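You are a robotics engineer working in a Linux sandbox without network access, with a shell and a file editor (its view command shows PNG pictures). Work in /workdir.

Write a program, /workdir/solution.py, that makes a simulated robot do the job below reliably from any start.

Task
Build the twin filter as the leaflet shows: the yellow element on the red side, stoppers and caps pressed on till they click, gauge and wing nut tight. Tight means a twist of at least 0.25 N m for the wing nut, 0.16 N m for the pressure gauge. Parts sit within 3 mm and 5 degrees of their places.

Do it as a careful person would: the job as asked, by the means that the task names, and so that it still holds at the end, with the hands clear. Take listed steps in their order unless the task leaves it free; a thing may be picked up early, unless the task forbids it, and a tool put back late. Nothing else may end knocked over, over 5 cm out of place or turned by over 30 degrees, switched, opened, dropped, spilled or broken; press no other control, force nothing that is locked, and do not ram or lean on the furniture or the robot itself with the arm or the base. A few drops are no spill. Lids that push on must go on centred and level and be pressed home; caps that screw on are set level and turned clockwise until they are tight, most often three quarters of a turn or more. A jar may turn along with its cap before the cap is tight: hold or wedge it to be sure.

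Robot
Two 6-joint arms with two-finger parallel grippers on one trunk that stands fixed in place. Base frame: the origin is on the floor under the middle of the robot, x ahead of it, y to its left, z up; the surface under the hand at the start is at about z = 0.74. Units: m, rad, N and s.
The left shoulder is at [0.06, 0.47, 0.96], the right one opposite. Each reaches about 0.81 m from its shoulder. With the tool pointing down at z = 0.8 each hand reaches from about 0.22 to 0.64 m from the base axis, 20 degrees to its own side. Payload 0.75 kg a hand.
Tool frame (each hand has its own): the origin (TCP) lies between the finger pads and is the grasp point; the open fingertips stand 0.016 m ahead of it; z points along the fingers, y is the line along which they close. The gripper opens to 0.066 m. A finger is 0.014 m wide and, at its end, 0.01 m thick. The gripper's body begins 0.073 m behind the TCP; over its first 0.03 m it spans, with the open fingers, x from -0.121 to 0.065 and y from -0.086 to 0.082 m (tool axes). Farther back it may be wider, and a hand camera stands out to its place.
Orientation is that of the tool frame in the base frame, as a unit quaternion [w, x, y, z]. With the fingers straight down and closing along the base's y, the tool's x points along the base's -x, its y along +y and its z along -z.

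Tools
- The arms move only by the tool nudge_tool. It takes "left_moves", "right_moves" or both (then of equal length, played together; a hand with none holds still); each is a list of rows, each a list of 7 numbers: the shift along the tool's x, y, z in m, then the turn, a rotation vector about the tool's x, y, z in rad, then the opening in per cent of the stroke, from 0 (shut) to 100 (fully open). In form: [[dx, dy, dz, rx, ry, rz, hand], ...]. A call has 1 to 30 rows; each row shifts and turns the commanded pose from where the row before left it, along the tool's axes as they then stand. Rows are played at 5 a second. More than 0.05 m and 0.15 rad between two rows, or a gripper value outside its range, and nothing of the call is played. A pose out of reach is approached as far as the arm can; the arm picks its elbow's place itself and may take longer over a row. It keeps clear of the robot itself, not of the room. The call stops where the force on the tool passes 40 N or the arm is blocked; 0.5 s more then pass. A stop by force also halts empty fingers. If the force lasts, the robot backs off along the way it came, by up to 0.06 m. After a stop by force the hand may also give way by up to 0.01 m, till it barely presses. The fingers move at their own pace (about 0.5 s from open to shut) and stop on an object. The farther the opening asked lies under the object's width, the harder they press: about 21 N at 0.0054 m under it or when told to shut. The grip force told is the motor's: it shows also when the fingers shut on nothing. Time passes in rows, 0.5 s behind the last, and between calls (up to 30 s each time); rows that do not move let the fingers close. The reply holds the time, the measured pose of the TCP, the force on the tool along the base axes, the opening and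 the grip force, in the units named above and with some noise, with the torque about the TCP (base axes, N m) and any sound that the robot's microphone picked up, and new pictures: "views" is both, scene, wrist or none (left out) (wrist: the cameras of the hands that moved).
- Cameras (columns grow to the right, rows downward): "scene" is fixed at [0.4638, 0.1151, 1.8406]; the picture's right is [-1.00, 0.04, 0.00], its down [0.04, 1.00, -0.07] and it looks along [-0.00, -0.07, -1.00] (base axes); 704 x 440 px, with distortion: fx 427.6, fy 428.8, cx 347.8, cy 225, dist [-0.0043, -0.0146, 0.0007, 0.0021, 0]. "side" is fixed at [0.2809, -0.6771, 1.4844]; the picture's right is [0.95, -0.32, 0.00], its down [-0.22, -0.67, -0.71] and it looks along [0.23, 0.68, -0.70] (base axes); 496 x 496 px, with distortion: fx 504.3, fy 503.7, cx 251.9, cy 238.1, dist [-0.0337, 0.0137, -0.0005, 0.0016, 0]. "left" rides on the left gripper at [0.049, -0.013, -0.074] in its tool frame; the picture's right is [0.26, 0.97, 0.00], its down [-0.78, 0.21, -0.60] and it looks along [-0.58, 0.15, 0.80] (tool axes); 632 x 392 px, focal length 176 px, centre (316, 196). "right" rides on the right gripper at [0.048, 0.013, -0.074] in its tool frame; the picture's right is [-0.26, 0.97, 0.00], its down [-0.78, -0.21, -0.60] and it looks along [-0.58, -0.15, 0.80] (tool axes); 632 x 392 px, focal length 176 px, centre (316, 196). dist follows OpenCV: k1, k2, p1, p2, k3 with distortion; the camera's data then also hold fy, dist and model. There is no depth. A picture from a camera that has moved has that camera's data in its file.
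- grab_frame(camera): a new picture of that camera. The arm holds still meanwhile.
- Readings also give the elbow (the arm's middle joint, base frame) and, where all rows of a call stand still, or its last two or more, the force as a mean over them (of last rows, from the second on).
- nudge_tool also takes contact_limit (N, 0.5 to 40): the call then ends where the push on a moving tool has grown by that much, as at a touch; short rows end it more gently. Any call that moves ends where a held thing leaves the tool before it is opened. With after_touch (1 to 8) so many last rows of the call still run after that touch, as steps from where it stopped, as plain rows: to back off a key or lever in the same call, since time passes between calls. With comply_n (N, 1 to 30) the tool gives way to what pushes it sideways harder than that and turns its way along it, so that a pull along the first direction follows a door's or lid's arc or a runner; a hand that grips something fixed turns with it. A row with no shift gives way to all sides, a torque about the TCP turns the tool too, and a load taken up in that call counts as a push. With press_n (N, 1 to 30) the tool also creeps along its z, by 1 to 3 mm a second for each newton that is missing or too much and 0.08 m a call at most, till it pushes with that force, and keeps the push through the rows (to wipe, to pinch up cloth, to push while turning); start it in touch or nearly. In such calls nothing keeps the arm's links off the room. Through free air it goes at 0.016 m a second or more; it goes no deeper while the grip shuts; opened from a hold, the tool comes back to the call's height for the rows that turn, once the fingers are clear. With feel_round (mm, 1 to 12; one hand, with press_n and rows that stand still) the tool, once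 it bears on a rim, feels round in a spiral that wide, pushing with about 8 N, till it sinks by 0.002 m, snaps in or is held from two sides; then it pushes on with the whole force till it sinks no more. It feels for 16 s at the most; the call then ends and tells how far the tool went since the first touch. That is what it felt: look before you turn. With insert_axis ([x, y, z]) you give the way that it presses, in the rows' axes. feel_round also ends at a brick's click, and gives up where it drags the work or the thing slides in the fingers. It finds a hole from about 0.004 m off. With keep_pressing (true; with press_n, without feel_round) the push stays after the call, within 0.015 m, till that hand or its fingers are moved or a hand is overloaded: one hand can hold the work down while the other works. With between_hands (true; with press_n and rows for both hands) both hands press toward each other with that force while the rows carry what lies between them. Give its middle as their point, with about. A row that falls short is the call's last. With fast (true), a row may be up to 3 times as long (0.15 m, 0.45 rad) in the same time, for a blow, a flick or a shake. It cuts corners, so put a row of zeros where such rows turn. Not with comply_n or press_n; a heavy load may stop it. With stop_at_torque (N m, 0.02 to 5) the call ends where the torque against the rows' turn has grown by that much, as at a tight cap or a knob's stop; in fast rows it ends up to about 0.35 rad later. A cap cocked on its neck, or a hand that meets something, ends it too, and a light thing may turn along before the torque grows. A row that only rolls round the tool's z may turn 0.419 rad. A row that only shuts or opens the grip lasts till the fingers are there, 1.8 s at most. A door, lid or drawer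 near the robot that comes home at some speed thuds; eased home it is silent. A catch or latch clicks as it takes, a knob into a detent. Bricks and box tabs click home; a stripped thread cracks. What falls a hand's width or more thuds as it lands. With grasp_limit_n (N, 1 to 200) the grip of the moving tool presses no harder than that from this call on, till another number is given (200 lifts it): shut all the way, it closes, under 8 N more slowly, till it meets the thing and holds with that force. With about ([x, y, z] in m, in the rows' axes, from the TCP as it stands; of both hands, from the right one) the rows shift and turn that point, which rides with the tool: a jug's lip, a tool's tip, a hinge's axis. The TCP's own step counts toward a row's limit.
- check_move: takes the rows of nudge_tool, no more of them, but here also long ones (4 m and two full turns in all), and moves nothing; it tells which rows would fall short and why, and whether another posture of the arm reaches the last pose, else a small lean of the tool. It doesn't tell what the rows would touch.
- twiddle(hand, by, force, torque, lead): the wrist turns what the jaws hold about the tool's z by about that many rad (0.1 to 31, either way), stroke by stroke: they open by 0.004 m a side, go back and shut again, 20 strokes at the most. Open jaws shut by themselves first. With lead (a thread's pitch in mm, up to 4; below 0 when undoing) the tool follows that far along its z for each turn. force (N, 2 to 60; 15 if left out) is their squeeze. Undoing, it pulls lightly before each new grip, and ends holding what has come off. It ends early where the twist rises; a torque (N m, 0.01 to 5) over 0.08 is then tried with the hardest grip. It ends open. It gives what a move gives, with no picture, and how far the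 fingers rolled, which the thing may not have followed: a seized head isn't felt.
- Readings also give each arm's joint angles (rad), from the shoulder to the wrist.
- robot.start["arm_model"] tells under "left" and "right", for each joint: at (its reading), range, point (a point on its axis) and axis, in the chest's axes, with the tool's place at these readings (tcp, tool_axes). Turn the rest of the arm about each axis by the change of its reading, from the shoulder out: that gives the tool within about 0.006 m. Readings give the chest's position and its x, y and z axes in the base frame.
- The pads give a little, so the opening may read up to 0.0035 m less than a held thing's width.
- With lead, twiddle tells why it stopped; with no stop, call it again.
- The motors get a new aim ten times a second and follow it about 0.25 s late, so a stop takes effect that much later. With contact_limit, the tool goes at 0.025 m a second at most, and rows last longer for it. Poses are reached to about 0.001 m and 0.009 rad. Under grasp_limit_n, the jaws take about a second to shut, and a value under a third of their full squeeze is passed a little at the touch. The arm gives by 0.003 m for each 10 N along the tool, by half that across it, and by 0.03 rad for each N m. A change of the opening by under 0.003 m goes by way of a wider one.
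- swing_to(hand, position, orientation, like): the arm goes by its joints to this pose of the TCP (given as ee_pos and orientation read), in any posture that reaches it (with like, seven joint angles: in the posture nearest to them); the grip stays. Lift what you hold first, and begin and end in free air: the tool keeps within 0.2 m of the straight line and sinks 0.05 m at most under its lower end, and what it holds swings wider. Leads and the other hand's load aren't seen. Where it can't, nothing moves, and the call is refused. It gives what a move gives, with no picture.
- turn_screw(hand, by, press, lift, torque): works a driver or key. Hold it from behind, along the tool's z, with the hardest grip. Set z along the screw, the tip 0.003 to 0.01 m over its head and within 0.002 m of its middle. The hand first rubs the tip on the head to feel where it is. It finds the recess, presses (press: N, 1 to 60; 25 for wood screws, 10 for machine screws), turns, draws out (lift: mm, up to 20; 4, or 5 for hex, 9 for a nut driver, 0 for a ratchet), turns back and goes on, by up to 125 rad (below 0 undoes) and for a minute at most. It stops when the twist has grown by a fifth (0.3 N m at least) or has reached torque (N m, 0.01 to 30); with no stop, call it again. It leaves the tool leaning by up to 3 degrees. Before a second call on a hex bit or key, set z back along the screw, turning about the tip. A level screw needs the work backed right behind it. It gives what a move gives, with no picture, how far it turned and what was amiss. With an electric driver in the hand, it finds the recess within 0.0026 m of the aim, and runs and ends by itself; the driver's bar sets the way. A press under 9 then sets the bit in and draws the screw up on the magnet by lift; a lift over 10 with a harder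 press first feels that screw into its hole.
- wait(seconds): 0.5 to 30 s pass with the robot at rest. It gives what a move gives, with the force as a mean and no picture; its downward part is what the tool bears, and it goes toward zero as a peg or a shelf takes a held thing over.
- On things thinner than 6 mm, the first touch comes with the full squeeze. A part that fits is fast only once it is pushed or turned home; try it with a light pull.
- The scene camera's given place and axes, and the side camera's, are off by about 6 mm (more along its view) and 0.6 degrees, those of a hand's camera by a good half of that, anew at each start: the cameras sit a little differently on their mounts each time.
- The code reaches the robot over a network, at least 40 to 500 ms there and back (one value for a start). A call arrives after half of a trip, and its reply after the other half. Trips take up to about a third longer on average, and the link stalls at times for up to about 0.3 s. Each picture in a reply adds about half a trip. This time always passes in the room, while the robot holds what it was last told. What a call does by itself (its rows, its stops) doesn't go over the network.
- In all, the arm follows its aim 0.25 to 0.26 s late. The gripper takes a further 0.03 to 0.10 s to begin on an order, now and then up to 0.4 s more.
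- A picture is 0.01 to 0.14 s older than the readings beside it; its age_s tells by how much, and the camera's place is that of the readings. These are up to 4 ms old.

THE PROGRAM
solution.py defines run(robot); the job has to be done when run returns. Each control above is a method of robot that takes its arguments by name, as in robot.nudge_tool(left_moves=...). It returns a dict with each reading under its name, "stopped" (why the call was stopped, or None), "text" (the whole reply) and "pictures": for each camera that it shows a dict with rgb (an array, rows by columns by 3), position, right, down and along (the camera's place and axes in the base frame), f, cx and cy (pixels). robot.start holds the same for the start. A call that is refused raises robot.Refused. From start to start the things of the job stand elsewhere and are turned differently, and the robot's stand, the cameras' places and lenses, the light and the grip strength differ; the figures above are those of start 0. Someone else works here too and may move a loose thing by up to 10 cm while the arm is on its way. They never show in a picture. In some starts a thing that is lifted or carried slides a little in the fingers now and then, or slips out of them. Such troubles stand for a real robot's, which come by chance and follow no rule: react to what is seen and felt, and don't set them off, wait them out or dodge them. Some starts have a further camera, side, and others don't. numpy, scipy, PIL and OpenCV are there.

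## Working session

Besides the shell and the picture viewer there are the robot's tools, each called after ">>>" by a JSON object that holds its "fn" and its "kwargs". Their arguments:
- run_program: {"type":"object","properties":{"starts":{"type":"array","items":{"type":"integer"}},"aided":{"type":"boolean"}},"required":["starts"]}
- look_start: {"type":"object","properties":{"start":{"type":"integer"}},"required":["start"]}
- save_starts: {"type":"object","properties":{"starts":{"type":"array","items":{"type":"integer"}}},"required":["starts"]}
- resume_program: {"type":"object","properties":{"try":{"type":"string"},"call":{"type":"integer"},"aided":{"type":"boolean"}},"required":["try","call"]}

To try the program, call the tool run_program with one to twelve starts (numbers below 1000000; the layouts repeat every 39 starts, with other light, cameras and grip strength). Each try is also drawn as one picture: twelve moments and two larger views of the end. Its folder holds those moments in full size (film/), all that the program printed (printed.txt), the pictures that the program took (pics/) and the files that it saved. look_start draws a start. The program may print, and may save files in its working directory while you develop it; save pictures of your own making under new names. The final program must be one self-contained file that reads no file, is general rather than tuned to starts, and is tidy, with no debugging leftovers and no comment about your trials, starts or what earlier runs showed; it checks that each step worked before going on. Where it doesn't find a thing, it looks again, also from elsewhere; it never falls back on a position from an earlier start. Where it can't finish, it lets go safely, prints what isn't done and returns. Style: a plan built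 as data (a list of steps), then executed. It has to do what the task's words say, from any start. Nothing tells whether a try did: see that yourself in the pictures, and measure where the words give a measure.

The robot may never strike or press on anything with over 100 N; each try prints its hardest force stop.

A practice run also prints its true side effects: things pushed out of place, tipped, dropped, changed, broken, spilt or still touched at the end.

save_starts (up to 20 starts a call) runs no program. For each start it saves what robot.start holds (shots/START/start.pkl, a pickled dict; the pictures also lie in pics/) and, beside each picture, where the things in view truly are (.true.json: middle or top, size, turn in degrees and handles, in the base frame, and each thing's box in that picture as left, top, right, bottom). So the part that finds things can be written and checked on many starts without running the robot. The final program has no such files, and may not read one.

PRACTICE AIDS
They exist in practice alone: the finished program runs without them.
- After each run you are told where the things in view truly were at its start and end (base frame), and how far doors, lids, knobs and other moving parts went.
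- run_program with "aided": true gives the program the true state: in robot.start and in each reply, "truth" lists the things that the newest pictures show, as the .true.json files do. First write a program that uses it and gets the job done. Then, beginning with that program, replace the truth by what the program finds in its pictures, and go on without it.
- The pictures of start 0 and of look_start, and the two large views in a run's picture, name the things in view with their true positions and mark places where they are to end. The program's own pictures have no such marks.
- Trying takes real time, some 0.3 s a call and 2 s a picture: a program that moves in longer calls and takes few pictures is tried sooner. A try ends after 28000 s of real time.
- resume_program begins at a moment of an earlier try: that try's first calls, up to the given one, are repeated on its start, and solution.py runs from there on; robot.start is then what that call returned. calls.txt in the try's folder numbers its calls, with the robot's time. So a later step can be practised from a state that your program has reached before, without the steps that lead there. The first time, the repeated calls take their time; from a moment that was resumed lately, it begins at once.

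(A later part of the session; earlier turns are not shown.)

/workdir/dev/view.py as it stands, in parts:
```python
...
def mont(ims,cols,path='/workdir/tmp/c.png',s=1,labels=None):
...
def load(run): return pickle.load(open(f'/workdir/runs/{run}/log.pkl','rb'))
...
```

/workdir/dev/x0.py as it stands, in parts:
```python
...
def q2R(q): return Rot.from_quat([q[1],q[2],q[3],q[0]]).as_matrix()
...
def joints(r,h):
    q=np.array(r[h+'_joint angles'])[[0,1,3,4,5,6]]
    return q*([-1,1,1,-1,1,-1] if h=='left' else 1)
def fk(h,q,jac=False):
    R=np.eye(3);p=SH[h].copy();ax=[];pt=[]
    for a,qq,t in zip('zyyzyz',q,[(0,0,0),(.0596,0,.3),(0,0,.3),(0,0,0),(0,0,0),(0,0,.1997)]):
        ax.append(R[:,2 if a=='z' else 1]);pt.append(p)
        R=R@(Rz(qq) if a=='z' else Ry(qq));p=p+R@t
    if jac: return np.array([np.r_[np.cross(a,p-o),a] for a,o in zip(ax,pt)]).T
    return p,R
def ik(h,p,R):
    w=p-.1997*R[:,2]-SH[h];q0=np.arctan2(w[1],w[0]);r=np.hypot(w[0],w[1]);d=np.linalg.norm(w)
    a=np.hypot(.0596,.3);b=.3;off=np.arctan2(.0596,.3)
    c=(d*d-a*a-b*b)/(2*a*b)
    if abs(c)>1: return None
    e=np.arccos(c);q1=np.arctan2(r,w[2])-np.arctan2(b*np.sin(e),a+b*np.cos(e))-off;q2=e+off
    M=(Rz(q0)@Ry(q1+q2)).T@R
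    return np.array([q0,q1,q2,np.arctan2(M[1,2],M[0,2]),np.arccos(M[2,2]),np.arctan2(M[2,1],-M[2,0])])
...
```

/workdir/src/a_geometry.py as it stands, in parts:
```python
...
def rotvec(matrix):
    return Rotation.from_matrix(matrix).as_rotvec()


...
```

>>> {"fn": "run_program", "kwargs": {"starts": [3,5,11], "aided": true}}

```text
start 3: the program ran to its end; ended at 129 s after 95 calls; force stops 1, the hardest at 41 N; side effects: none; picture: runs/006_start3/film.png
truly, at the start (base frame, m): filter base middle [0.47, -0.05, 0.832], turned -90.0 degrees; seal ring middle [0.452, 0.331, 0.742], turned -91.0 degrees; yellow filter element middle [0.358, -0.036, 0.777], turned -119.0 degrees; polished tube middle [0.642, 0.246, 0.797], turned 69.0 degrees; tube lid middle [0.545, -0.316, 0.755], turned 77.0 degrees; seal ring middle [0.645, 0.119, 0.742], turned 116.0 degrees; white filter element middle [0.549, 0.322, 0.777], turned -102.0 degrees; polished tube middle [0.687, -0.024, 0.797], turned 87.0 degrees; tube lid middle [0.629, -0.21, 0.755], turned 22.0 degrees; blue yoke middle [0.528, -0.451, 0.751], turned 169.0 degrees; green stopper middle [0.446, 0.217, 0.762], turned 96.0 degrees; red port cap middle [0.523, -0.416, 0.749], turned 74.0 degrees; green stopper middle [0.324, -0.104, 0.753], turned -152.0 degrees; blue port cap middle [0.701, -0.226, 0.749], turned 133.0 degrees; wing nut middle [0.408, -0.409, 0.762], turned 70.0 degrees; pressure gauge middle [0.327, -0.446, 0.757], turned -98.0 degrees
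truly, at the end (base frame, m): filter base middle [0.47, -0.05, 0.832], turned -90.0 degrees; seal ring middle [0.452, 0.331, 0.742], turned -91.0 degrees; yellow filter element middle [0.358, -0.036, 0.777], turned -119.0 degrees; polished tube middle [0.642, 0.246, 0.797], turned 69.0 degrees; tube lid middle [0.545, -0.316, 0.755], turned 77.0 degrees; seal ring middle [0.645, 0.119, 0.742], turned 116.0 degrees; white filter element middle [0.549, 0.322, 0.777], turned -102.0 degrees; polished tube middle [0.687, -0.024, 0.797], turned 87.0 degrees; tube lid middle [0.629, -0.21, 0.755], turned 22.0 degrees; blue yoke middle [0.528, -0.451, 0.751], turned 169.0 degrees; green stopper middle [0.446, 0.217, 0.762], turned 96.0 degrees; red port cap middle [0.523, -0.416, 0.749], turned 74.0 degrees; green stopper middle [0.324, -0.104, 0.753], turned -152.0 degrees; blue port cap middle [0.701, -0.226, 0.749], turned 133.0 degrees; wing nut middle [0.408, -0.409, 0.762], turned 70.0 degrees; pressure gauge middle [0.327, -0.446, 0.757], turned -98.0 degrees
85 press right 110.7 p [ 549.7 -570.2  757. ] err [ 0.6  3.8 27. ] [ 0.9 -0.2 -0.9] F [0.3, -0.9, 3.2] T [0.01, 0.13, -0.06] op 0.0 0.1 ['stops so far: 1, the hardest at 41 N', 'stopped in row 3 (right hand): the force on the tool passed its limit at 41 N (the readings are from after the stop); the commanded pose is now the measured one']
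86 after right 112.0 p [ 549.9 -570.2  757. ] err [ 0.8  3.7 27. ] [ 0.9 -0.3 -0.9] F [0.7, 0.8, 4.0] T [0.1, 0.25, -0.04] op 0.0 0.0 ['stops so far: 1, the hardest at 41 N']
87 up right 113.5 p [ 544.5 -570.6  838.6] err [-4.6  3.4  8.6] [ 1.2  1.3 -0.8] F [0.8, 0.8, -4.2] T [0.0, -0.21, -0.1] op 0.0 0.0 ['stops so far: 1, the hardest at 41 N']
88 dn right 114.6 p [ 552.8 -572.7  825.5] err [ 3.7  1.3 35.5] [ 0.5 -1.4 -0.8] F [1.7, -1.3, 2.8] T [0.09, 0.19, -0.03] op 0.0 0.1 ['stops so far: 1, the hardest at 41 N']
89 cl right 118.1 p [ 552.6 -572.9  759.5] err [ 3.6  1.1 34.5] [ 0.5 -1.1 -0.9] F [-0.3, -1.0, 4.4] T [0.04, 0.21, 0.02] op 0.0 0.1 ['stops so far: 1, the hardest at 41 N']
90 after right 119.4 p [ 552.6 -572.9  759.5] err [ 3.6  1.1 34.5] [ 0.5 -1.1 -0.9] F [-1.0, -1.1, 2.8] T [0.03, 0.19, 0.0] op 0.0 0.0 ['stops so far: 1, the hardest at 41 N']
91 up right 120.4 p [ 544.  -570.9  783.8] err [ -8.6   2.  -25.7] [0.6 2.5 0.1] F [0.6, -0.5, -4.6] T [-0.04, -0.2, -0.01] op 0.0 0.2 ['stops so far: 1, the hardest at 41 N']
92 dn right 121.5 p [ 552.9 -572.9  775.3] err [ 0.3 -0.   0.7] [ 0. -0.  0.] F [-0.4, -1.0, 2.6] T [0.06, 0.19, 0.0] op 0.0 0.1 ['stops so far: 1, the hardest at 41 N']
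93 pn right 126.4 p [ 553.3 -573.   756.8] err [  0.7  -0.2 -17.8] [-0.  -0.1 -0.1] F [-6.2, 0.8, 11.9] T [-0.1, 0.06, -0.1] op 0.0 0.1 ['stops so far: 1, the hardest at 41 N']
94 after right 127.7 p [ 553.3 -573.   756.8] err [  0.7  -0.2 -17.8] [-0.  -0.1 -0.1] F [-5.1, 0.6, 12.2] T [-0.06, 0.08, -0.11] op 0.0 0.6 ['stops so far: 1, the hardest at 41 N']
95 up right 128.8 p [ 545.2 -570.1  778.3] err [ -7.4   2.8 -46.2] [0.5 2.3 0.2] F [-1.1, -0.2, -5.2] T [-0.01, -0.2, -0.01] op 0.0 0.1 ['stops so far: 1, the hardest at 41 N']

start 5: the program ran to its end; ended at 131 s after 95 calls; force stops 1, the hardest at 40 N; side effects: none; picture: runs/006_start5/film.png
truly, at the start (base frame, m): filter base middle [0.43, -0.016, 0.832], turned -6.0 degrees; seal ring middle [0.279, 0.391, 0.748], turned 46.0 degrees; yellow filter element middle [0.49, 0.229, 0.777], turned 128.0 degrees; polished tube middle [0.586, 0.123, 0.797], turned 149.0 degrees; tube lid middle [0.513, -0.146, 0.755], turned 11.0 degrees; seal ring middle [0.382, 0.203, 0.748], turned 17.0 degrees; white filter element middle [0.254, 0.04, 0.777], turned 44.0 degrees; polished tube middle [0.472, -0.227, 0.797], turned -96.0 degrees; tube lid middle [0.631, -0.263, 0.755], turned -77.0 degrees; blue yoke middle [0.231, -0.307, 0.746], turned 88.0 degrees; green stopper middle [0.575, 0.306, 0.753], turned -126.0 degrees; red port cap middle [0.585, -0.139, 0.749], turned -51.0 degrees; green stopper middle [0.443, 0.377, 0.753], turned 31.0 degrees; blue port cap middle [0.642, -0.186, 0.749], turned -145.0 degrees; wing nut middle [0.372, -0.352, 0.753], turned -121.0 degrees; pressure gauge middle [0.361, -0.145, 0.766], turned 116.0 degrees
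truly, at the end (base frame, m): filter base middle [0.43, -0.016, 0.832], turned -6.0 degrees; seal ring middle [0.279, 0.391, 0.748], turned 46.0 degrees; yellow filter element middle [0.49, 0.229, 0.777], turned 128.0 degrees; polished tube middle [0.586, 0.123, 0.797], turned 149.0 degrees; tube lid middle [0.513, -0.146, 0.755], turned 11.0 degrees; seal ring middle [0.382, 0.203, 0.748], turned 17.0 degrees; white filter element middle [0.254, 0.04, 0.777], turned 44.0 degrees; polished tube middle [0.472, -0.227, 0.797], turned -96.0 degrees; tube lid middle [0.631, -0.263, 0.755], turned -77.0 degrees; blue yoke middle [0.231, -0.307, 0.746], turned 88.0 degrees; green stopper middle [0.575, 0.306, 0.753], turned -126.0 degrees; red port cap middle [0.585, -0.139, 0.749], turned -51.0 degrees; green stopper middle [0.443, 0.377, 0.753], turned 31.0 degrees; blue port cap middle [0.642, -0.186, 0.749], turned -145.0 degrees; wing nut middle [0.372, -0.352, 0.753], turned -121.0 degrees; pressure gauge middle [0.361, -0.145, 0.766], turned 116.0 degrees
85 press right 112.6 p [ 552.1 -571.5  756.2] err [ 3.   2.4 26.2] [ 0.7 -0.6  0.3] F [0.9, -1.4, 1.8] T [0.03, 0.2, 0.03] op 0.0002 0.1 ['stops so far: 1, the hardest at 40 N', 'stopped in row 3 (right hand): the force on the tool passed its limit at 40 N (the readings are from after the stop); the commanded pose is now the measured one']
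86 after right 113.9 p [ 551.7 -571.5  755.7] err [ 2.7  2.5 25.7] [ 0.7 -0.6  0.1] F [2.5, -1.8, 2.7] T [0.07, 0.17, 0.03] op 0.0002 0.1 ['stops so far: 1, the hardest at 40 N']
87 up right 115.4 p [ 546.7 -570.   838. ] err [-2.4  3.9  8. ] [1.1 1.1 0.2] F [-1.3, 0.1, -4.6] T [-0.03, -0.2, 0.01] op 0.0002 0.1 ['stops so far: 1, the hardest at 40 N']
88 dn right 116.5 p [ 554.1 -571.7  824.3] err [ 5.   2.2 34.3] [ 0.6 -1.5  0.1] F [2.5, -0.2, 1.7] T [0.07, 0.22, 0.03] op 0.0002 0.1 ['stops so far: 1, the hardest at 40 N']
89 cl right 120.0 p [ 555.3 -571.7  759.8] err [ 6.2  2.2 34.8] [ 0.5 -1.5  0.1] F [-0.6, -0.5, 2.7] T [-0.02, 0.22, 0.04] op 0.0002 0.0 ['stops so far: 1, the hardest at 40 N']
90 after right 121.2 p [ 555.3 -571.7  759.8] err [ 6.2  2.2 34.8] [ 0.5 -1.5  0.1] F [-0.6, 0.2, 3.2] T [0.0, 0.2, 0.05] op 0.0002 0.1 ['stops so far: 1, the hardest at 40 N']
91 up right 122.5 p [ 547.2 -569.8  785.6] err [ -8.1   1.9 -24.2] [0.6 2.6 0.1] F [-0.8, 0.1, -4.3] T [-0.09, -0.15, 0.02] op 0.0002 0.0 ['stops so far: 1, the hardest at 40 N']
92 dn right 123.6 p [ 556.  -571.8  777.8] err [ 0.6 -0.1  3.1] [-0.  -0.2  0. ] F [2.4, -1.0, 3.1] T [0.02, 0.21, 0.01] op 0.0002 0.0 ['stops so far: 1, the hardest at 40 N']
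93 pn right 128.5 p [ 555.9 -571.5  755.8] err [  0.6   0.2 -19. ] [ 0.1 -0.1 -0.1] F [-8.3, 1.0, 12.1] T [0.11, 0.12, 0.05] op 0.0002 0.1 ['stops so far: 1, the hardest at 40 N']
94 after right 129.8 p [ 555.9 -571.5  755.8] err [  0.6   0.2 -19. ] [ 0.1 -0.1 -0.1] F [-9.8, 0.0, 13.3] T [0.14, 0.12, 0.05] op 0.0002 0.1 ['stops so far: 1, the hardest at 40 N']
95 up right 130.9 p [ 546.9 -569.8  777.6] err [ -8.4   1.9 -47.2] [0.6 2.6 0.1] F [-0.8, 0.7, -5.0] T [-0.06, -0.16, -0.02] op 0.0002 0.1 ['stops so far: 1, the hardest at 40 N']

start 11: the program ran to its end; ended at 125 s after 95 calls; force stops 1, the hardest at 42 N; side effects: none; picture: runs/006_start11/film.png
truly, at the start (base frame, m): filter base middle [0.375, -0.011, 0.832], turned -86.0 degrees; seal ring middle [0.299, 0.358, 0.742], turned 49.0 degrees; yellow filter element middle [0.585, 0.209, 0.777], turned -158.0 degrees; polished tube middle [0.625, 0.113, 0.797], turned 155.0 degrees; tube lid middle [0.562, -0.175, 0.755], turned 82.0 degrees; seal ring middle [0.44, 0.388, 0.742], turned 29.0 degrees; white filter element middle [0.481, 0.247, 0.777], turned 8.0 degrees; polished tube middle [0.634, 0.002, 0.797], turned -120.0 degrees; tube lid middle [0.523, -0.085, 0.755], turned -90.0 degrees; blue yoke middle [0.412, -0.321, 0.763], turned 103.0 degrees; green stopper middle [0.561, 0.337, 0.753], turned -69.0 degrees; red port cap middle [0.608, -0.062, 0.749], turned 175.0 degrees; green stopper middle [0.489, 0.157, 0.753], turned -46.0 degrees; blue port cap middle [0.498, 0.054, 0.749], turned 15.0 degrees; wing nut middle [0.525, -0.317, 0.753], turned -76.0 degrees; pressure gauge middle [0.584, -0.256, 0.757], turned -23.0 degrees
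truly, at the end (base frame, m): filter base middle [0.375, -0.011, 0.832], turned -86.0 degrees; seal ring middle [0.299, 0.358, 0.742], turned 49.0 degrees; yellow filter element middle [0.585, 0.209, 0.777], turned -158.0 degrees; polished tube middle [0.625, 0.113, 0.797], turned 155.0 degrees; tube lid middle [0.562, -0.175, 0.755], turned 82.0 degrees; seal ring middle [0.44, 0.388, 0.742], turned 29.0 degrees; white filter element middle [0.481, 0.247, 0.777], turned 8.0 degrees; polished tube middle [0.634, 0.002, 0.797], turned -120.0 degrees; tube lid middle [0.523, -0.085, 0.755], turned -90.0 degrees; blue yoke middle [0.412, -0.321, 0.763], turned 103.0 degrees; green stopper middle [0.561, 0.337, 0.753], turned -69.0 degrees; red port cap middle [0.608, -0.062, 0.749], turned 175.0 degrees; green stopper middle [0.489, 0.157, 0.753], turned -46.0 degrees; blue port cap middle [0.498, 0.054, 0.749], turned 15.0 degrees; wing nut middle [0.525, -0.317, 0.753], turned -76.0 degrees; pressure gauge middle [0.584, -0.256, 0.757], turned -23.0 degrees
85 press right 106.8 p [ 549.8 -569.1  756.5] err [ 0.8  4.9 26.5] [ 1.2 -0.3 -0.5] F [3.0, 0.4, -0.7] T [0.03, 0.18, -0.02] op 0.0 0.2 ['stops so far: 1, the hardest at 42 N', 'stopped in row 2 (right hand): the force on the tool passed its limit at 42 N (the readings are from after the stop); the commanded pose is now the measured one']
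86 after right 108.1 p [ 550.2 -569.1  756.5] err [ 1.1  4.8 26.5] [ 1.1 -0.5 -0.5] F [3.4, 0.9, 1.5] T [0.04, 0.21, -0.01] op 0.0 0.1 ['stops so far: 1, the hardest at 42 N']
87 up right 109.5 p [ 544.7 -568.5  839.3] err [-4.4  5.5  9.3] [ 1.5  1.1 -0.1] F [-1.5, 0.2, -4.3] T [0.02, -0.25, -0.02] op 0.0 0.0 ['stops so far: 1, the hardest at 42 N']
88 dn right 110.5 p [ 553.  -571.5  825. ] err [ 3.9  2.5 35. ] [ 0.9 -1.5 -0.3] F [2.9, -0.3, 3.2] T [0.07, 0.2, -0.05] op 0.0 0.0 ['stops so far: 1, the hardest at 42 N']
89 cl right 114.0 p [ 553.9 -572.   759.8] err [ 4.8  2.  34.8] [ 0.8 -1.3 -0.4] F [0.4, -0.1, 2.6] T [0.03, 0.18, 0.01] op 0.0 0.1 ['stops so far: 1, the hardest at 42 N']
90 after right 115.2 p [ 553.6 -571.9  759.3] err [ 4.5  2.  34.3] [ 0.8 -1.3 -0.5] F [1.1, 0.2, 2.3] T [0.0, 0.18, 0.0] op 0.0 0.0 ['stops so far: 1, the hardest at 42 N']
91 up right 116.3 p [ 545.6 -570.   785.4] err [ -8.    2.  -23.9] [0.6 2.4 0.1] F [-1.7, 0.8, -4.4] T [-0.07, -0.16, 0.02] op 0.0 0.1 ['stops so far: 1, the hardest at 42 N']
92 dn right 117.3 p [ 554.2 -572.   774.8] err [ 0.6 -0.   0.5] [0.  0.1 0. ] F [0.4, 0.3, 3.0] T [0.02, 0.24, 0.02] op 0.0 0.1 ['stops so far: 1, the hardest at 42 N']
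93 pn right 122.2 p [ 554.4 -572.1  756.3] err [  0.8  -0.2 -18. ] [-0.  -0.1 -0.1] F [-1.9, -0.5, 12.2] T [-0.11, 0.22, 0.01] op 0.0 0.2 ['stops so far: 1, the hardest at 42 N']
94 after right 123.5 p [ 554.4 -572.1  756.3] err [  0.8  -0.2 -18. ] [-0.  -0.1 -0.1] F [-6.7, 0.8, 12.2] T [-0.07, 0.18, -0.06] op 0.0 0.1 ['stops so far: 1, the hardest at 42 N']
95 up right 124.5 p [ 547.4 -570.4  781.3] err [ -6.2   1.5 -43. ] [ 0.5  1.8 -0. ] F [5.8, -1.5, -4.7] T [-0.04, -0.16, 0.03] op 0.0 0.1 ['stops so far: 1, the hardest at 42 N']
```

```bash
cd /workdir && cat > tmp/hys.py <<'E'
import sys; sys.path[:0]=['dev']
from common import *
np.set_printoptions(precision=1,suppress=True,linewidth=170)
L=load('006_start3');q00=None
for r in L[1:]:
    if r.get('tag') in('hys','hys2'):
        q=x0.joints(r,'right');c=x0.ik('right',*r['cmd']['right'])
        if q00 is None: q00=c
        print(r['tag'],' '.join('%4.0f/%3.0f'%(a,b) for a,b in zip((c-q00)*1e3,(q-q00)*1e3)))
for run in ['006_start3','006_start5']:
  for r in load(run)[1:]:
    if r.get('tag')=='press':
        q=x0.joints(r,'right');c=x0.ik('right',*r['cmd']['right']);p,_=x0.fk('right',q)
        if r['cmd']['right'][0][2]<.768: print(r['cmd']['right'][0][2]*1e3//1,p*1e3,(c-q)*1e3,r['right_contact_force'],r.get('right_mean force'))
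print([(r['right_opening'],r['right_grasp_force']) for r in L[1:] if r.get('tag')=='fing' and r['hand']=='right'])
E
python3 tmp/hys.py
```

```text
hys    0/ -5    0/ -5    0/  2    0/ 14    0/ -2    0/-12
hys    2/ -5    8/  4    5/  6    2/ 18    3/ -0    3/-10
hys    3/ -3   15/  9    9/ 16    5/ 21    7/ -0    5/ -8
hys    5/  2   23/ 19   14/ 16    7/ 21   10/  3    7/  0
hys    7/  2   30/ 25   19/ 20   10/ 23   13/  7   10/ -1
hys    8/  6   38/ 37   23/ 23   12/ 27   17/ 17   12/  0
hys    7/  6   32/ 37   20/ 22   11/ 27   14/ 19   11/  0
hys    6/  6   26/ 37   16/ 22    9/ 27   12/ 17    9/  0
hys    5/  2   21/ 37   13/ 20    7/ 27    9/ 13    7/ -1
hys    3/  2   15/ 37    9/ 18    5/ 21    7/  8    5/ -1
hys    2/  2    9/ 37    6/ 11    3/ 18    4/  8    3/ -1
hys    1/ -0    4/ 35    2/ 11    1/ 16    2/  5    1/ -3
hys   -0/ -0   -2/ 35   -1/  9   -1/ 16   -1/  1   -1/ -3
hys   -2/ -3   -7/ 33   -5/  4   -3/ 16   -3/  1   -3/ -5
hys   -3/ -3  -13/ 26   -8/  4   -4/ 11   -6/ -6   -4/ -8
hys   -4/ -5  -19/ 19  -12/  1   -6/ 11   -8/ -6   -6/-10
hys   -5/ -7  -24/ 12  -15/ -3   -8/  7  -11/-13   -8/-12
hys   -7/ -7  -30/ 11  -19/ -6  -10/  7  -13/-14  -10/-12
hys   -8/-10  -36/  4  -22/-10  -12/  6  -16/-14  -12/-14
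hys   -9/-10  -41/ -2  -26/-15  -14/  2  -18/-18  -14/-14
hys  -10/-12  -47/ -7  -29/-15  -16/  2  -21/-21  -16/-16
hys  -12/-12  -52/-14  -33/-17  -18/ -3  -23/-25  -17/-16
hys  -10/-12  -47/-15  -29/-17  -16/ -1  -21/-23  -16/-20
hys   -9/-12  -41/-15  -26/-19  -14/ -1  -18/-20  -14/-20
hys   -8/-12  -36/-15  -22/-17  -12/  4  -16/-16  -12/-20
hys   -7/-12  -30/-15  -19/-15  -10/  7  -13/-16  -10/-20
hys   -5/ -8  -24/-15  -15/-10   -8/  7  -11/-16   -8/-14
hys   -4/ -8  -19/-15  -12/-10   -6/  9   -8/-11   -6/-14
hys   -3/ -7  -13/-15   -8/ -6   -4/  9   -6/ -9   -4/-12
hys   -2/ -7   -7/-14   -5/  1   -3/ 14   -3/ -9   -3/-12
hys   -0/ -5   -2/ -9   -1/  2   -1/ 14   -1/ -2   -1/-10
hys    1/ -3    4/ -3    2/  6    1/ 14    2/ -2    1/ -6
hys    2/ -1    9/  5    6/  6    3/ 18    4/  1    3/ -5
hys    3/ -1   15/ 12    9/  8    5/ 20    7/  7    5/ -5
hys    5/ -0   21/ 14   13/ 18    7/ 20    9/  7    7/ -1
hys    6/  2   26/ 25   16/ 20    9/ 23   12/ 12    9/  0
hys    7/  4   32/ 30   20/ 22   11/ 23   14/ 12   11/  2
hys    8/  4   38/ 32   23/ 28   12/ 28   17/ 12   12/  2
hys    6/  4   26/ 32   16/ 27    9/ 27   12/ 12    9/  2
hys    3/  4   15/ 32    9/ 23    5/ 21    7/  8    5/  2
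hys    1/ -0    4/ 32    2/  8    1/ 20    2/  8    1/  0
hys   -2/ -5   -7/ 30   -5/  4   -3/ 18   -3/  5   -3/-10
hys2    8/  4   38/ 33   23/ 23   12/ 25   17/ 15   12/  2
hys2   -2/ -1   -7/ 32   -5/  4   -3/ 14   -3/  3   -3/ -6
hys2  -12/-14  -52/-12  -33/-22  -18/  0  -23/-21  -17/-24
hys2   -2/ -7   -7/-10   -5/ -1   -3/ 11   -3/ -4   -3/-10
hys2    8/  4   38/ 32   23/ 25   12/ 28   17/ 13   12/  4
hys2    8/  4   38/ 33   23/ 25   12/ 28   17/ 13   12/  4
hys2    8/  4   38/ 33   23/ 27   12/ 28   17/ 13   12/  4
hys2   -2/ -1   -7/ 32   -5/  1   -3/ 18   -3/  5   -3/ -6
hys2   -2/ -3   -7/ 30   -5/ -1   -3/ 18   -3/  5   -3/ -6
hys2   -2/ -3   -7/ 30   -5/ -1   -3/ 16   -3/  5   -3/ -6
766.0 [ 549.3 -571.6  768. ] [  1.6   3.8   0.2 -19.   -5.5   3. ] [0.3, 0.7, 2.4] [0.66, -0.22, 2.71]
762.0 [ 548.4 -570.4  762.5] [ -0.4   0.8   0.4 -19.   -8.6   3. ] [-1.1, 0.1, 3.2] [-2.07, -0.08, 2.89]
758.0 [ 549.2 -570.6  760. ] [ -0.4   3.8   0.4 -19.   -7.6   5. ] [-0.5, 0.3, 3.6] [-0.15, -0.12, 3.11]
754.0 [ 548.8 -570.5  757. ] [ -0.4   6.9  -1.8 -19.   -8.5   5. ] [-1.9, -0.9, 6.5] [-2.16, -0.69, 5.22]
750.0 [ 548.8 -570.5  756. ] [ -0.4  13.1  -2.2 -19.  -14.3   5. ] [-5.2, 0.3, 10.5] [-5.98, 0.03, 10.62]
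746.0 [ 549.2 -570.6  756. ] [ -0.4  21.3  -2.8 -19.  -20.    5. ] [-10.6, 1.3, 17.5] [-10.42, 1.07, 16.54]
742.0 [ 548.6 -571.5  755. ] [  1.6  27.7  -3.5 -19.  -27.6   3. ] [-13.2, 1.2, 21.8] [-13.71, 1.95, 21.24]
738.0 [ 549.5 -571.7  755.5] [  1.6  36.2  -2.5 -19.  -34.1   2. ] [-18.7, 3.7, 27.4] [-18.32, 2.66, 26.04]
734.0 [ 549.1 -571.9  755. ] [  1.6  44.7  -5.6 -17.  -39.5  -0. ] [-18.5, 2.0, 33.4] [-17.23, 2.04, 31.81]
730.0 [ 549.7 -570.2  757. ] [ -1.4  57.3  -7.  -19.  -49.8  -7. ] [0.3, -0.9, 3.2] [-20.74, 3.88, 34.36]
766.0 [ 551.1 -569.8  767.8] [ -1.4  -0.2   7.2 -23.   -7.5   9. ] [0.0, 0.0, 2.8] [0.22, 0.05, 2.88]
762.0 [ 551.6 -569.9  764.3] [ -1.4   0.8   7.4 -23.   -6.6   9. ] [-0.2, 0.4, 3.2] [0.3, 0.36, 3.01]
758.0 [ 550.9 -569.7  760.2] [ -1.4   1.8   5.4 -23.   -7.6   9. ] [-0.3, 0.0, 3.0] [0.11, -0.27, 2.63]
754.0 [ 550.8 -569.7  756.7] [ -1.4   2.9   5.2 -23.   -8.5   9. ] [1.0, -0.1, 3.3] [0.21, 0.2, 2.61]
750.0 [ 551.4 -569.9  756.2] [ -1.4  10.1   4.8 -23.  -12.3   9. ] [-1.4, -0.2, 8.6] [-1.17, -0.33, 7.62]
746.0 [ 551.6 -569.9  756.2] [ -1.4  18.3   4.2 -23.  -19.    9. ] [-5.1, 0.6, 14.7] [-5.59, 0.74, 13.14]
742.0 [ 551.6 -569.9  755.2] [ -1.4  24.7   3.5 -23.  -24.6  10. ] [-10.1, 2.7, 20.4] [-10.65, 1.58, 19.79]
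738.0 [ 551.6 -569.9  755.2] [ -1.4  33.2   2.5 -23.  -32.1  12. ] [-14.5, 2.1, 25.0] [-14.38, 2.14, 23.76]
734.0 [ 552.  -570.   755.2] [ -1.4  41.7   1.4 -23.  -37.5  12. ] [-19.6, 2.3, 31.0] [-18.97, 2.5, 29.76]
730.0 [ 552.1 -571.5  756.2] [ -0.4  52.3   0.  -17.  -44.8  14. ] [0.9, -1.4, 1.8] [-22.41, 3.47, 33.19]
[(0.0661, 0.0), (0.05, 0.1), (0.0332, 0.0), (0.0159, 0.2), (0.006, 0.0), (0.0, 17.2)]
```

```bash
cd /workdir && cat > tmp/noise.py <<'E'
import sys; sys.path[:0]=['dev']
from common import *
for run in ['006_start3','006_start5','006_start11']:
    L=[r for r in load(run)[1:] if r.get('tag') in('hys','hys2','press')]
    Q=np.array([x0.joints(r,'left') for r in L]);P=np.array([x0.fk('left',q)[0] for q in Q]);E=np.array([r['left_ee_pos'] for r in L]);C=np.array([r['chest position'] for r in L])
    A=np.array([rotvec(x0.q2R(r['left_orientation'])@x0.fk('left',q)[1].T) for r,q in zip(L,Q)])
    print('q',Q.std(0)*1e3,'fk',P.std(0)*1e3,'ee',E.std(0)*1e3,'diff',(E-P).mean(0)*1e3,(E-P).std(0)*1e3,'ang',A.mean(0)*1e3,A.std(0)*1e3,'chest',C.mean(0),C.std(0)*1e3)
E
python3 tmp/noise.py
cat > tmp/fing3.py <<'E'
import sys; sys.path[:0]=['dev']
from common import *
L=load('006_start3');R=[r for r in L[1:] if r.get('tag')=='fing' and r['hand']=='right']
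mont([(255*(r['pictures']['right']['rgb']/255.)**.6) for r in R],2,s=1.2)
E
python3 tmp/fing3.py
```

```text
q [0.   1.86 0.   0.   0.97 0.  ] fk [0.29 0.06 0.93] ee [0.29 0.35 0.88] diff [ 0.23 -0.5  -0.42] [0.09 0.39 0.66] ang [ 0.5  -1.67 -1.1 ] [0.44 1.48 0.01] chest [-0.    0.    0.96] [0.18 0.17 0.32]
q [0.   1.62 0.   0.81 0.   0.  ] fk [0.09 0.17 0.8 ] ee [0.55 0.6  0.9 ] diff [-0.01  0.31 -0.11] [0.48 0.64 0.61] ang [-0.2  -1.32  2.  ] [0.54 0.8  0.85] chest [0.   0.   0.96] [0.26 0.18 0.  ]
q [0.   1.06 0.76 0.   0.   0.  ] fk [0.25 0.05 0.67] ee [0.53 0.2  0.64] diff [0.68 0.36 0.32] [0.56 0.23 0.76] ang [-0.3  -2.05  1.23] [1.29 1.39 0.93] chest [0.   0.   0.96] [0.34 0.14 0.26]
```

View /workdir/tmp/c.png

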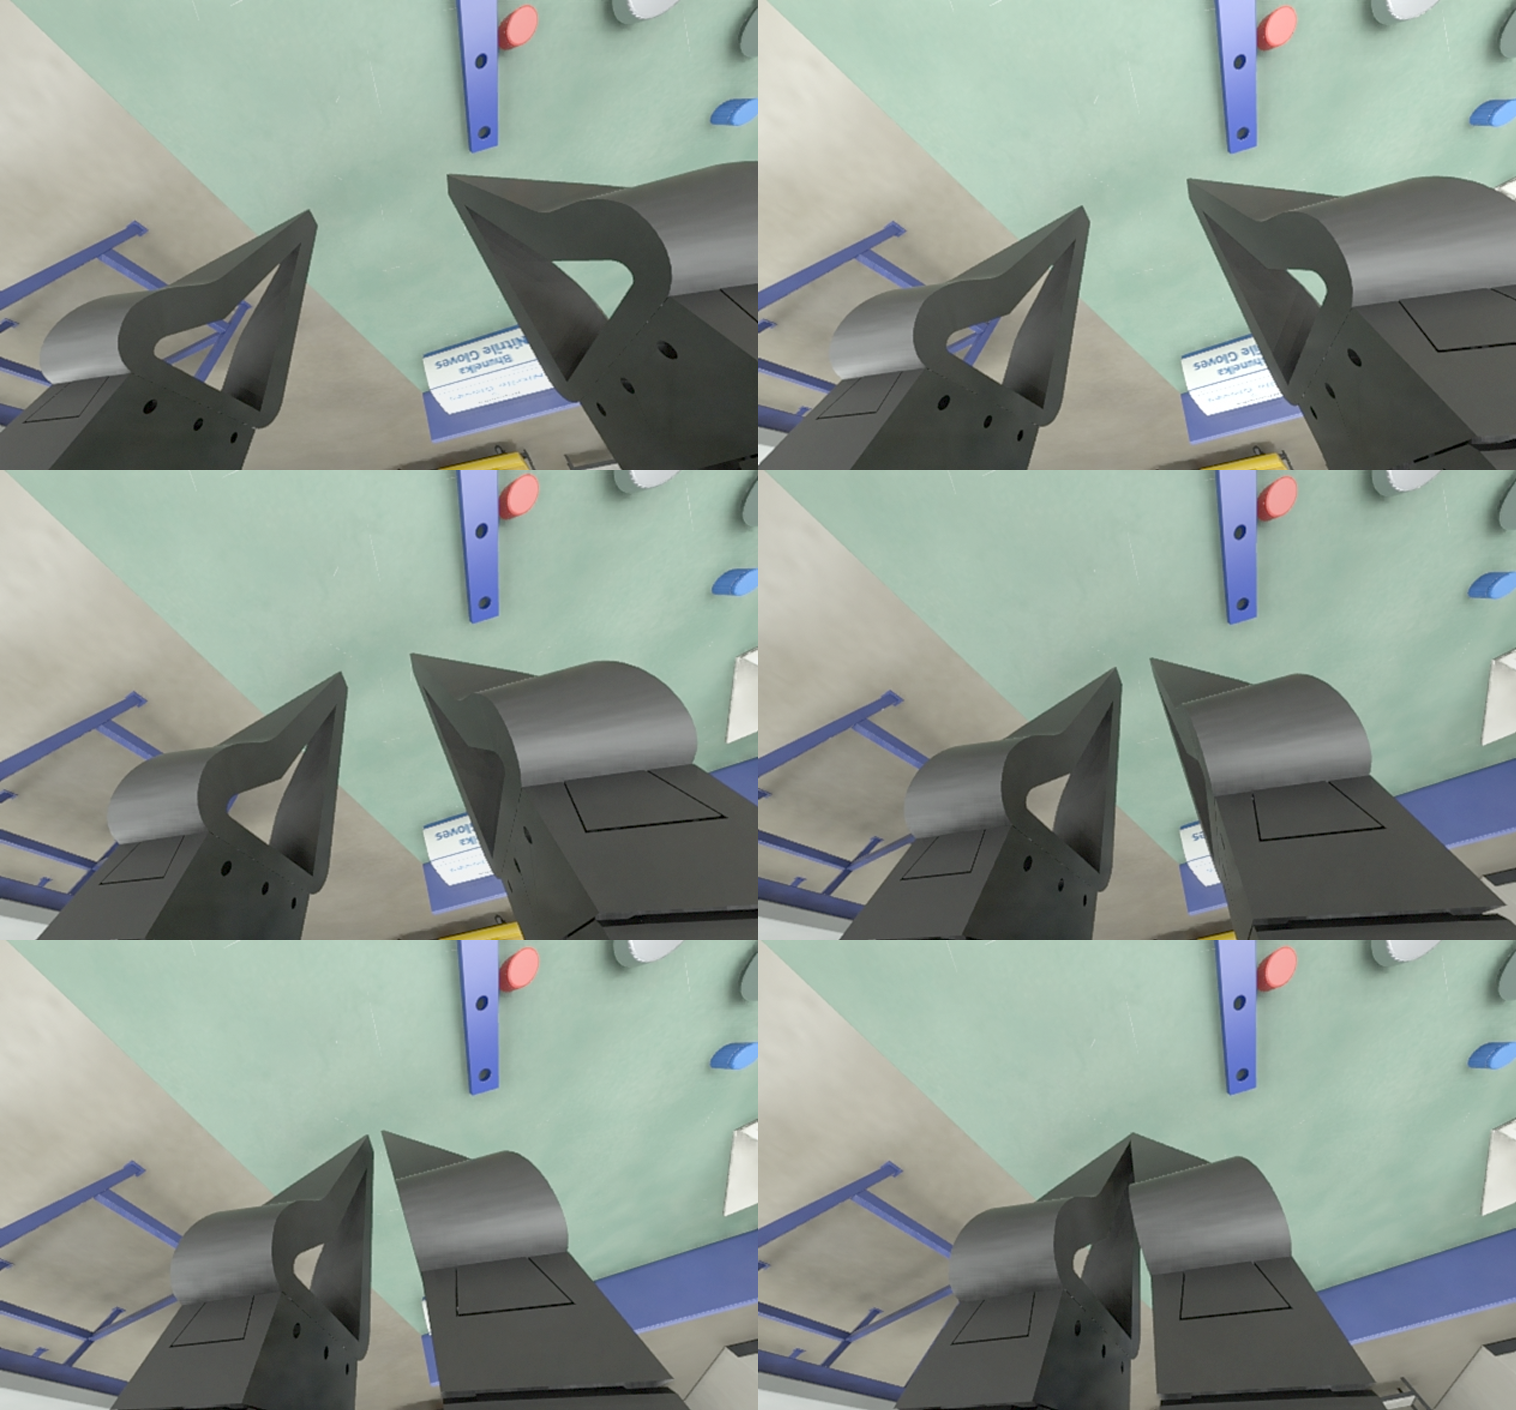

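```bash
cd /workdir && cat > tmp/col.py <<'E'
import sys,json; sys.path[:0]=['dev']
from common import *
names=['red port cap','blue port cap','green stopper','yellow filter element','white filter element','tube lid','polished tube','seal ring','pressure gauge','wing nut','blue yoke']
rows=[]
for cam in ('scene','side'):
  for n in names:
    row=[]
    for k in range(0,39,2):
        s=pickle.load(open(f'shots/{k}/start.pkl','rb'));T=json.load(open(f'shots/{k}/pics/000_{cam}.true.json'))['things']
        t=[t for t in T if t['name']==n]
        im=np.zeros((72,72,3),np.uint8)
        if t:
            l,tp,r,b=t[0]['box'];c=((l+r)/2,(tp+b)/2);w=max(r-l,b-tp)+8
            im=cv2.resize(cv2.getRectSubPix(s['pictures'][cam]['rgb'],(w,w),c),(72,72),interpolation=cv2.INTER_CUBIC)
        row.append(im)
    rows.append(np.hstack(row))
cv2.imwrite('tmp/c.png',np.vstack(rows)[:,:,::-1])
E
python3 tmp/col.py
```

```text
Traceback (most recent call last):
  File "/workdir/tmp/col.py", line 13, in <module>
    l,tp,r,b=t[0]['box'];c=((l+r)/2,(tp+b)/2);w=max(r-l,b-tp)+8
             ~~~~^^^^^^^
KeyError: 'box'
```

View /workdir/tmp/c.png

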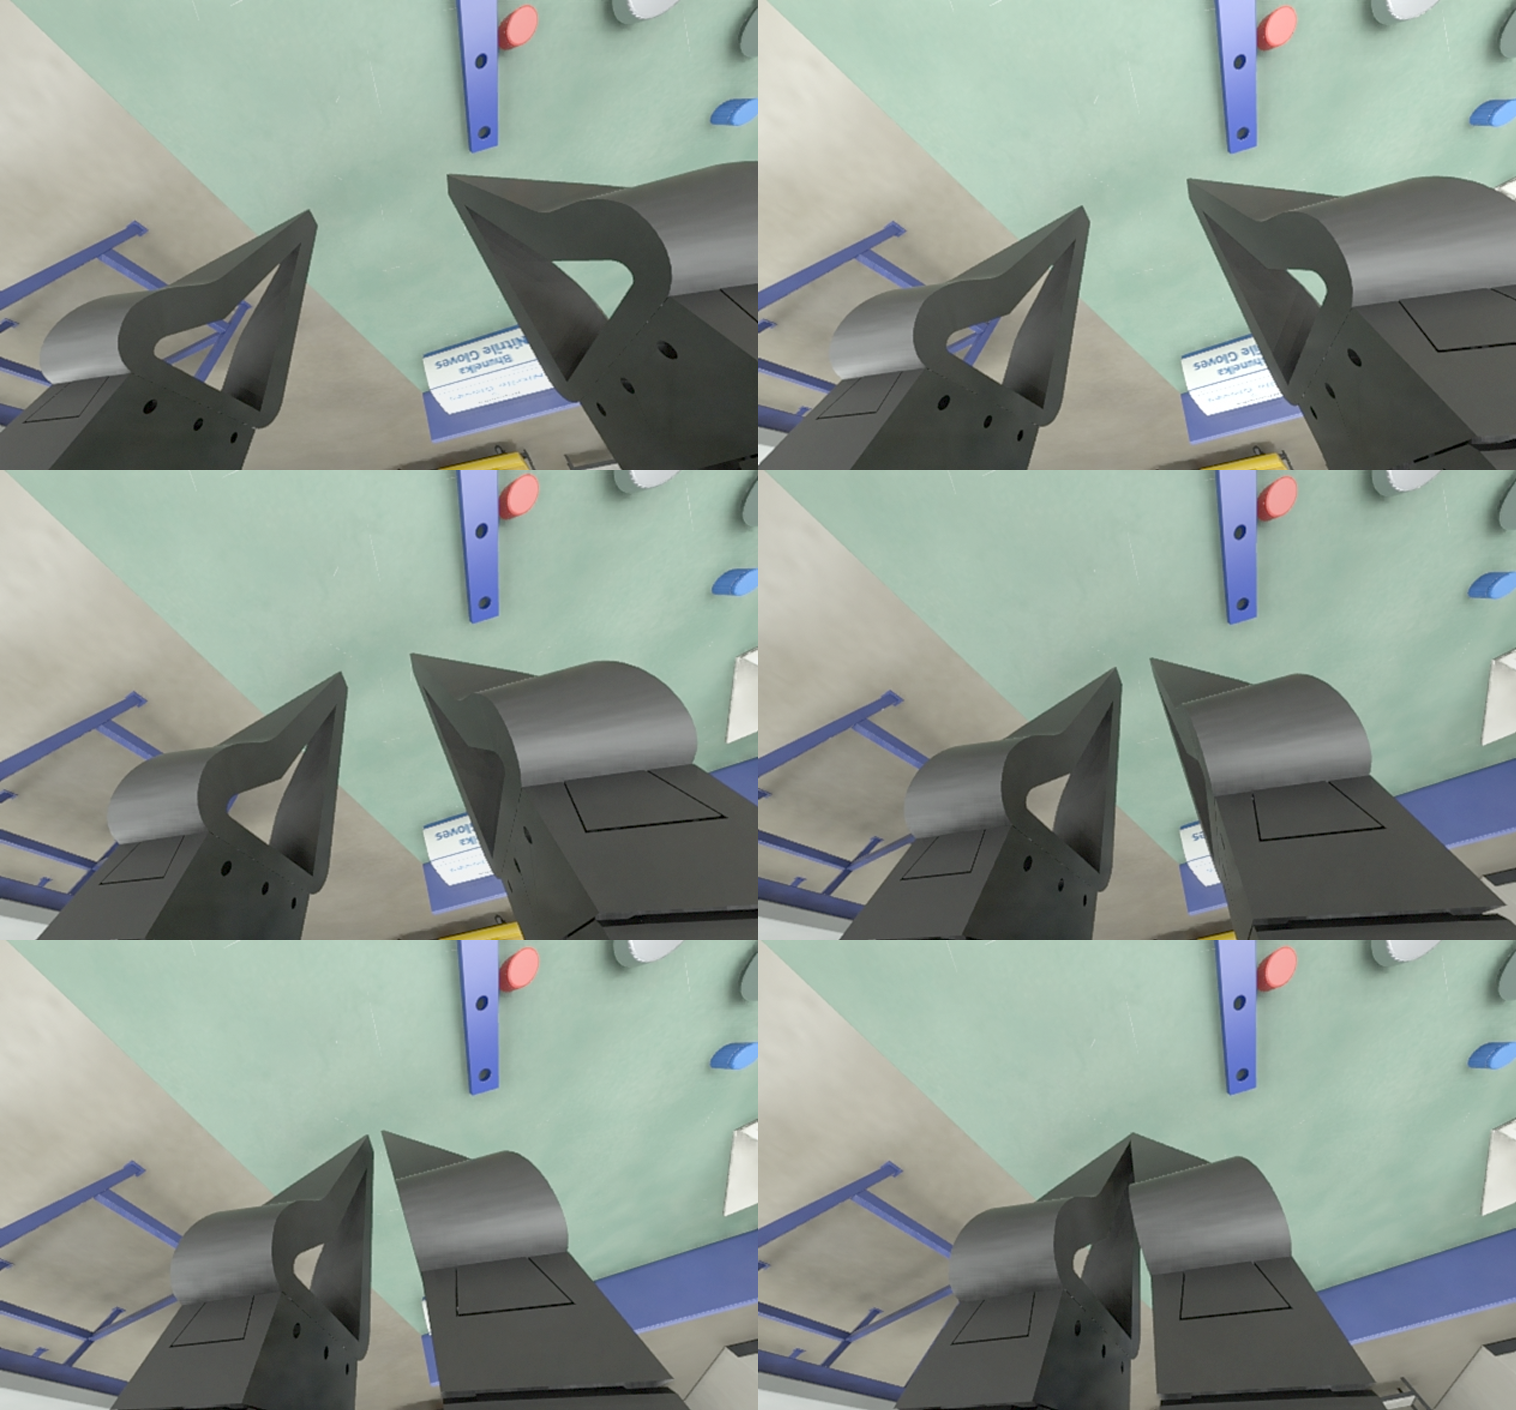

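```bash
cd /workdir && sed -i "s/if t\['name'\]==n\]/if t['name']==n and 'box' in t]/" tmp/col.py && python3 tmp/col.py && echo ok
```

```text
ok
```

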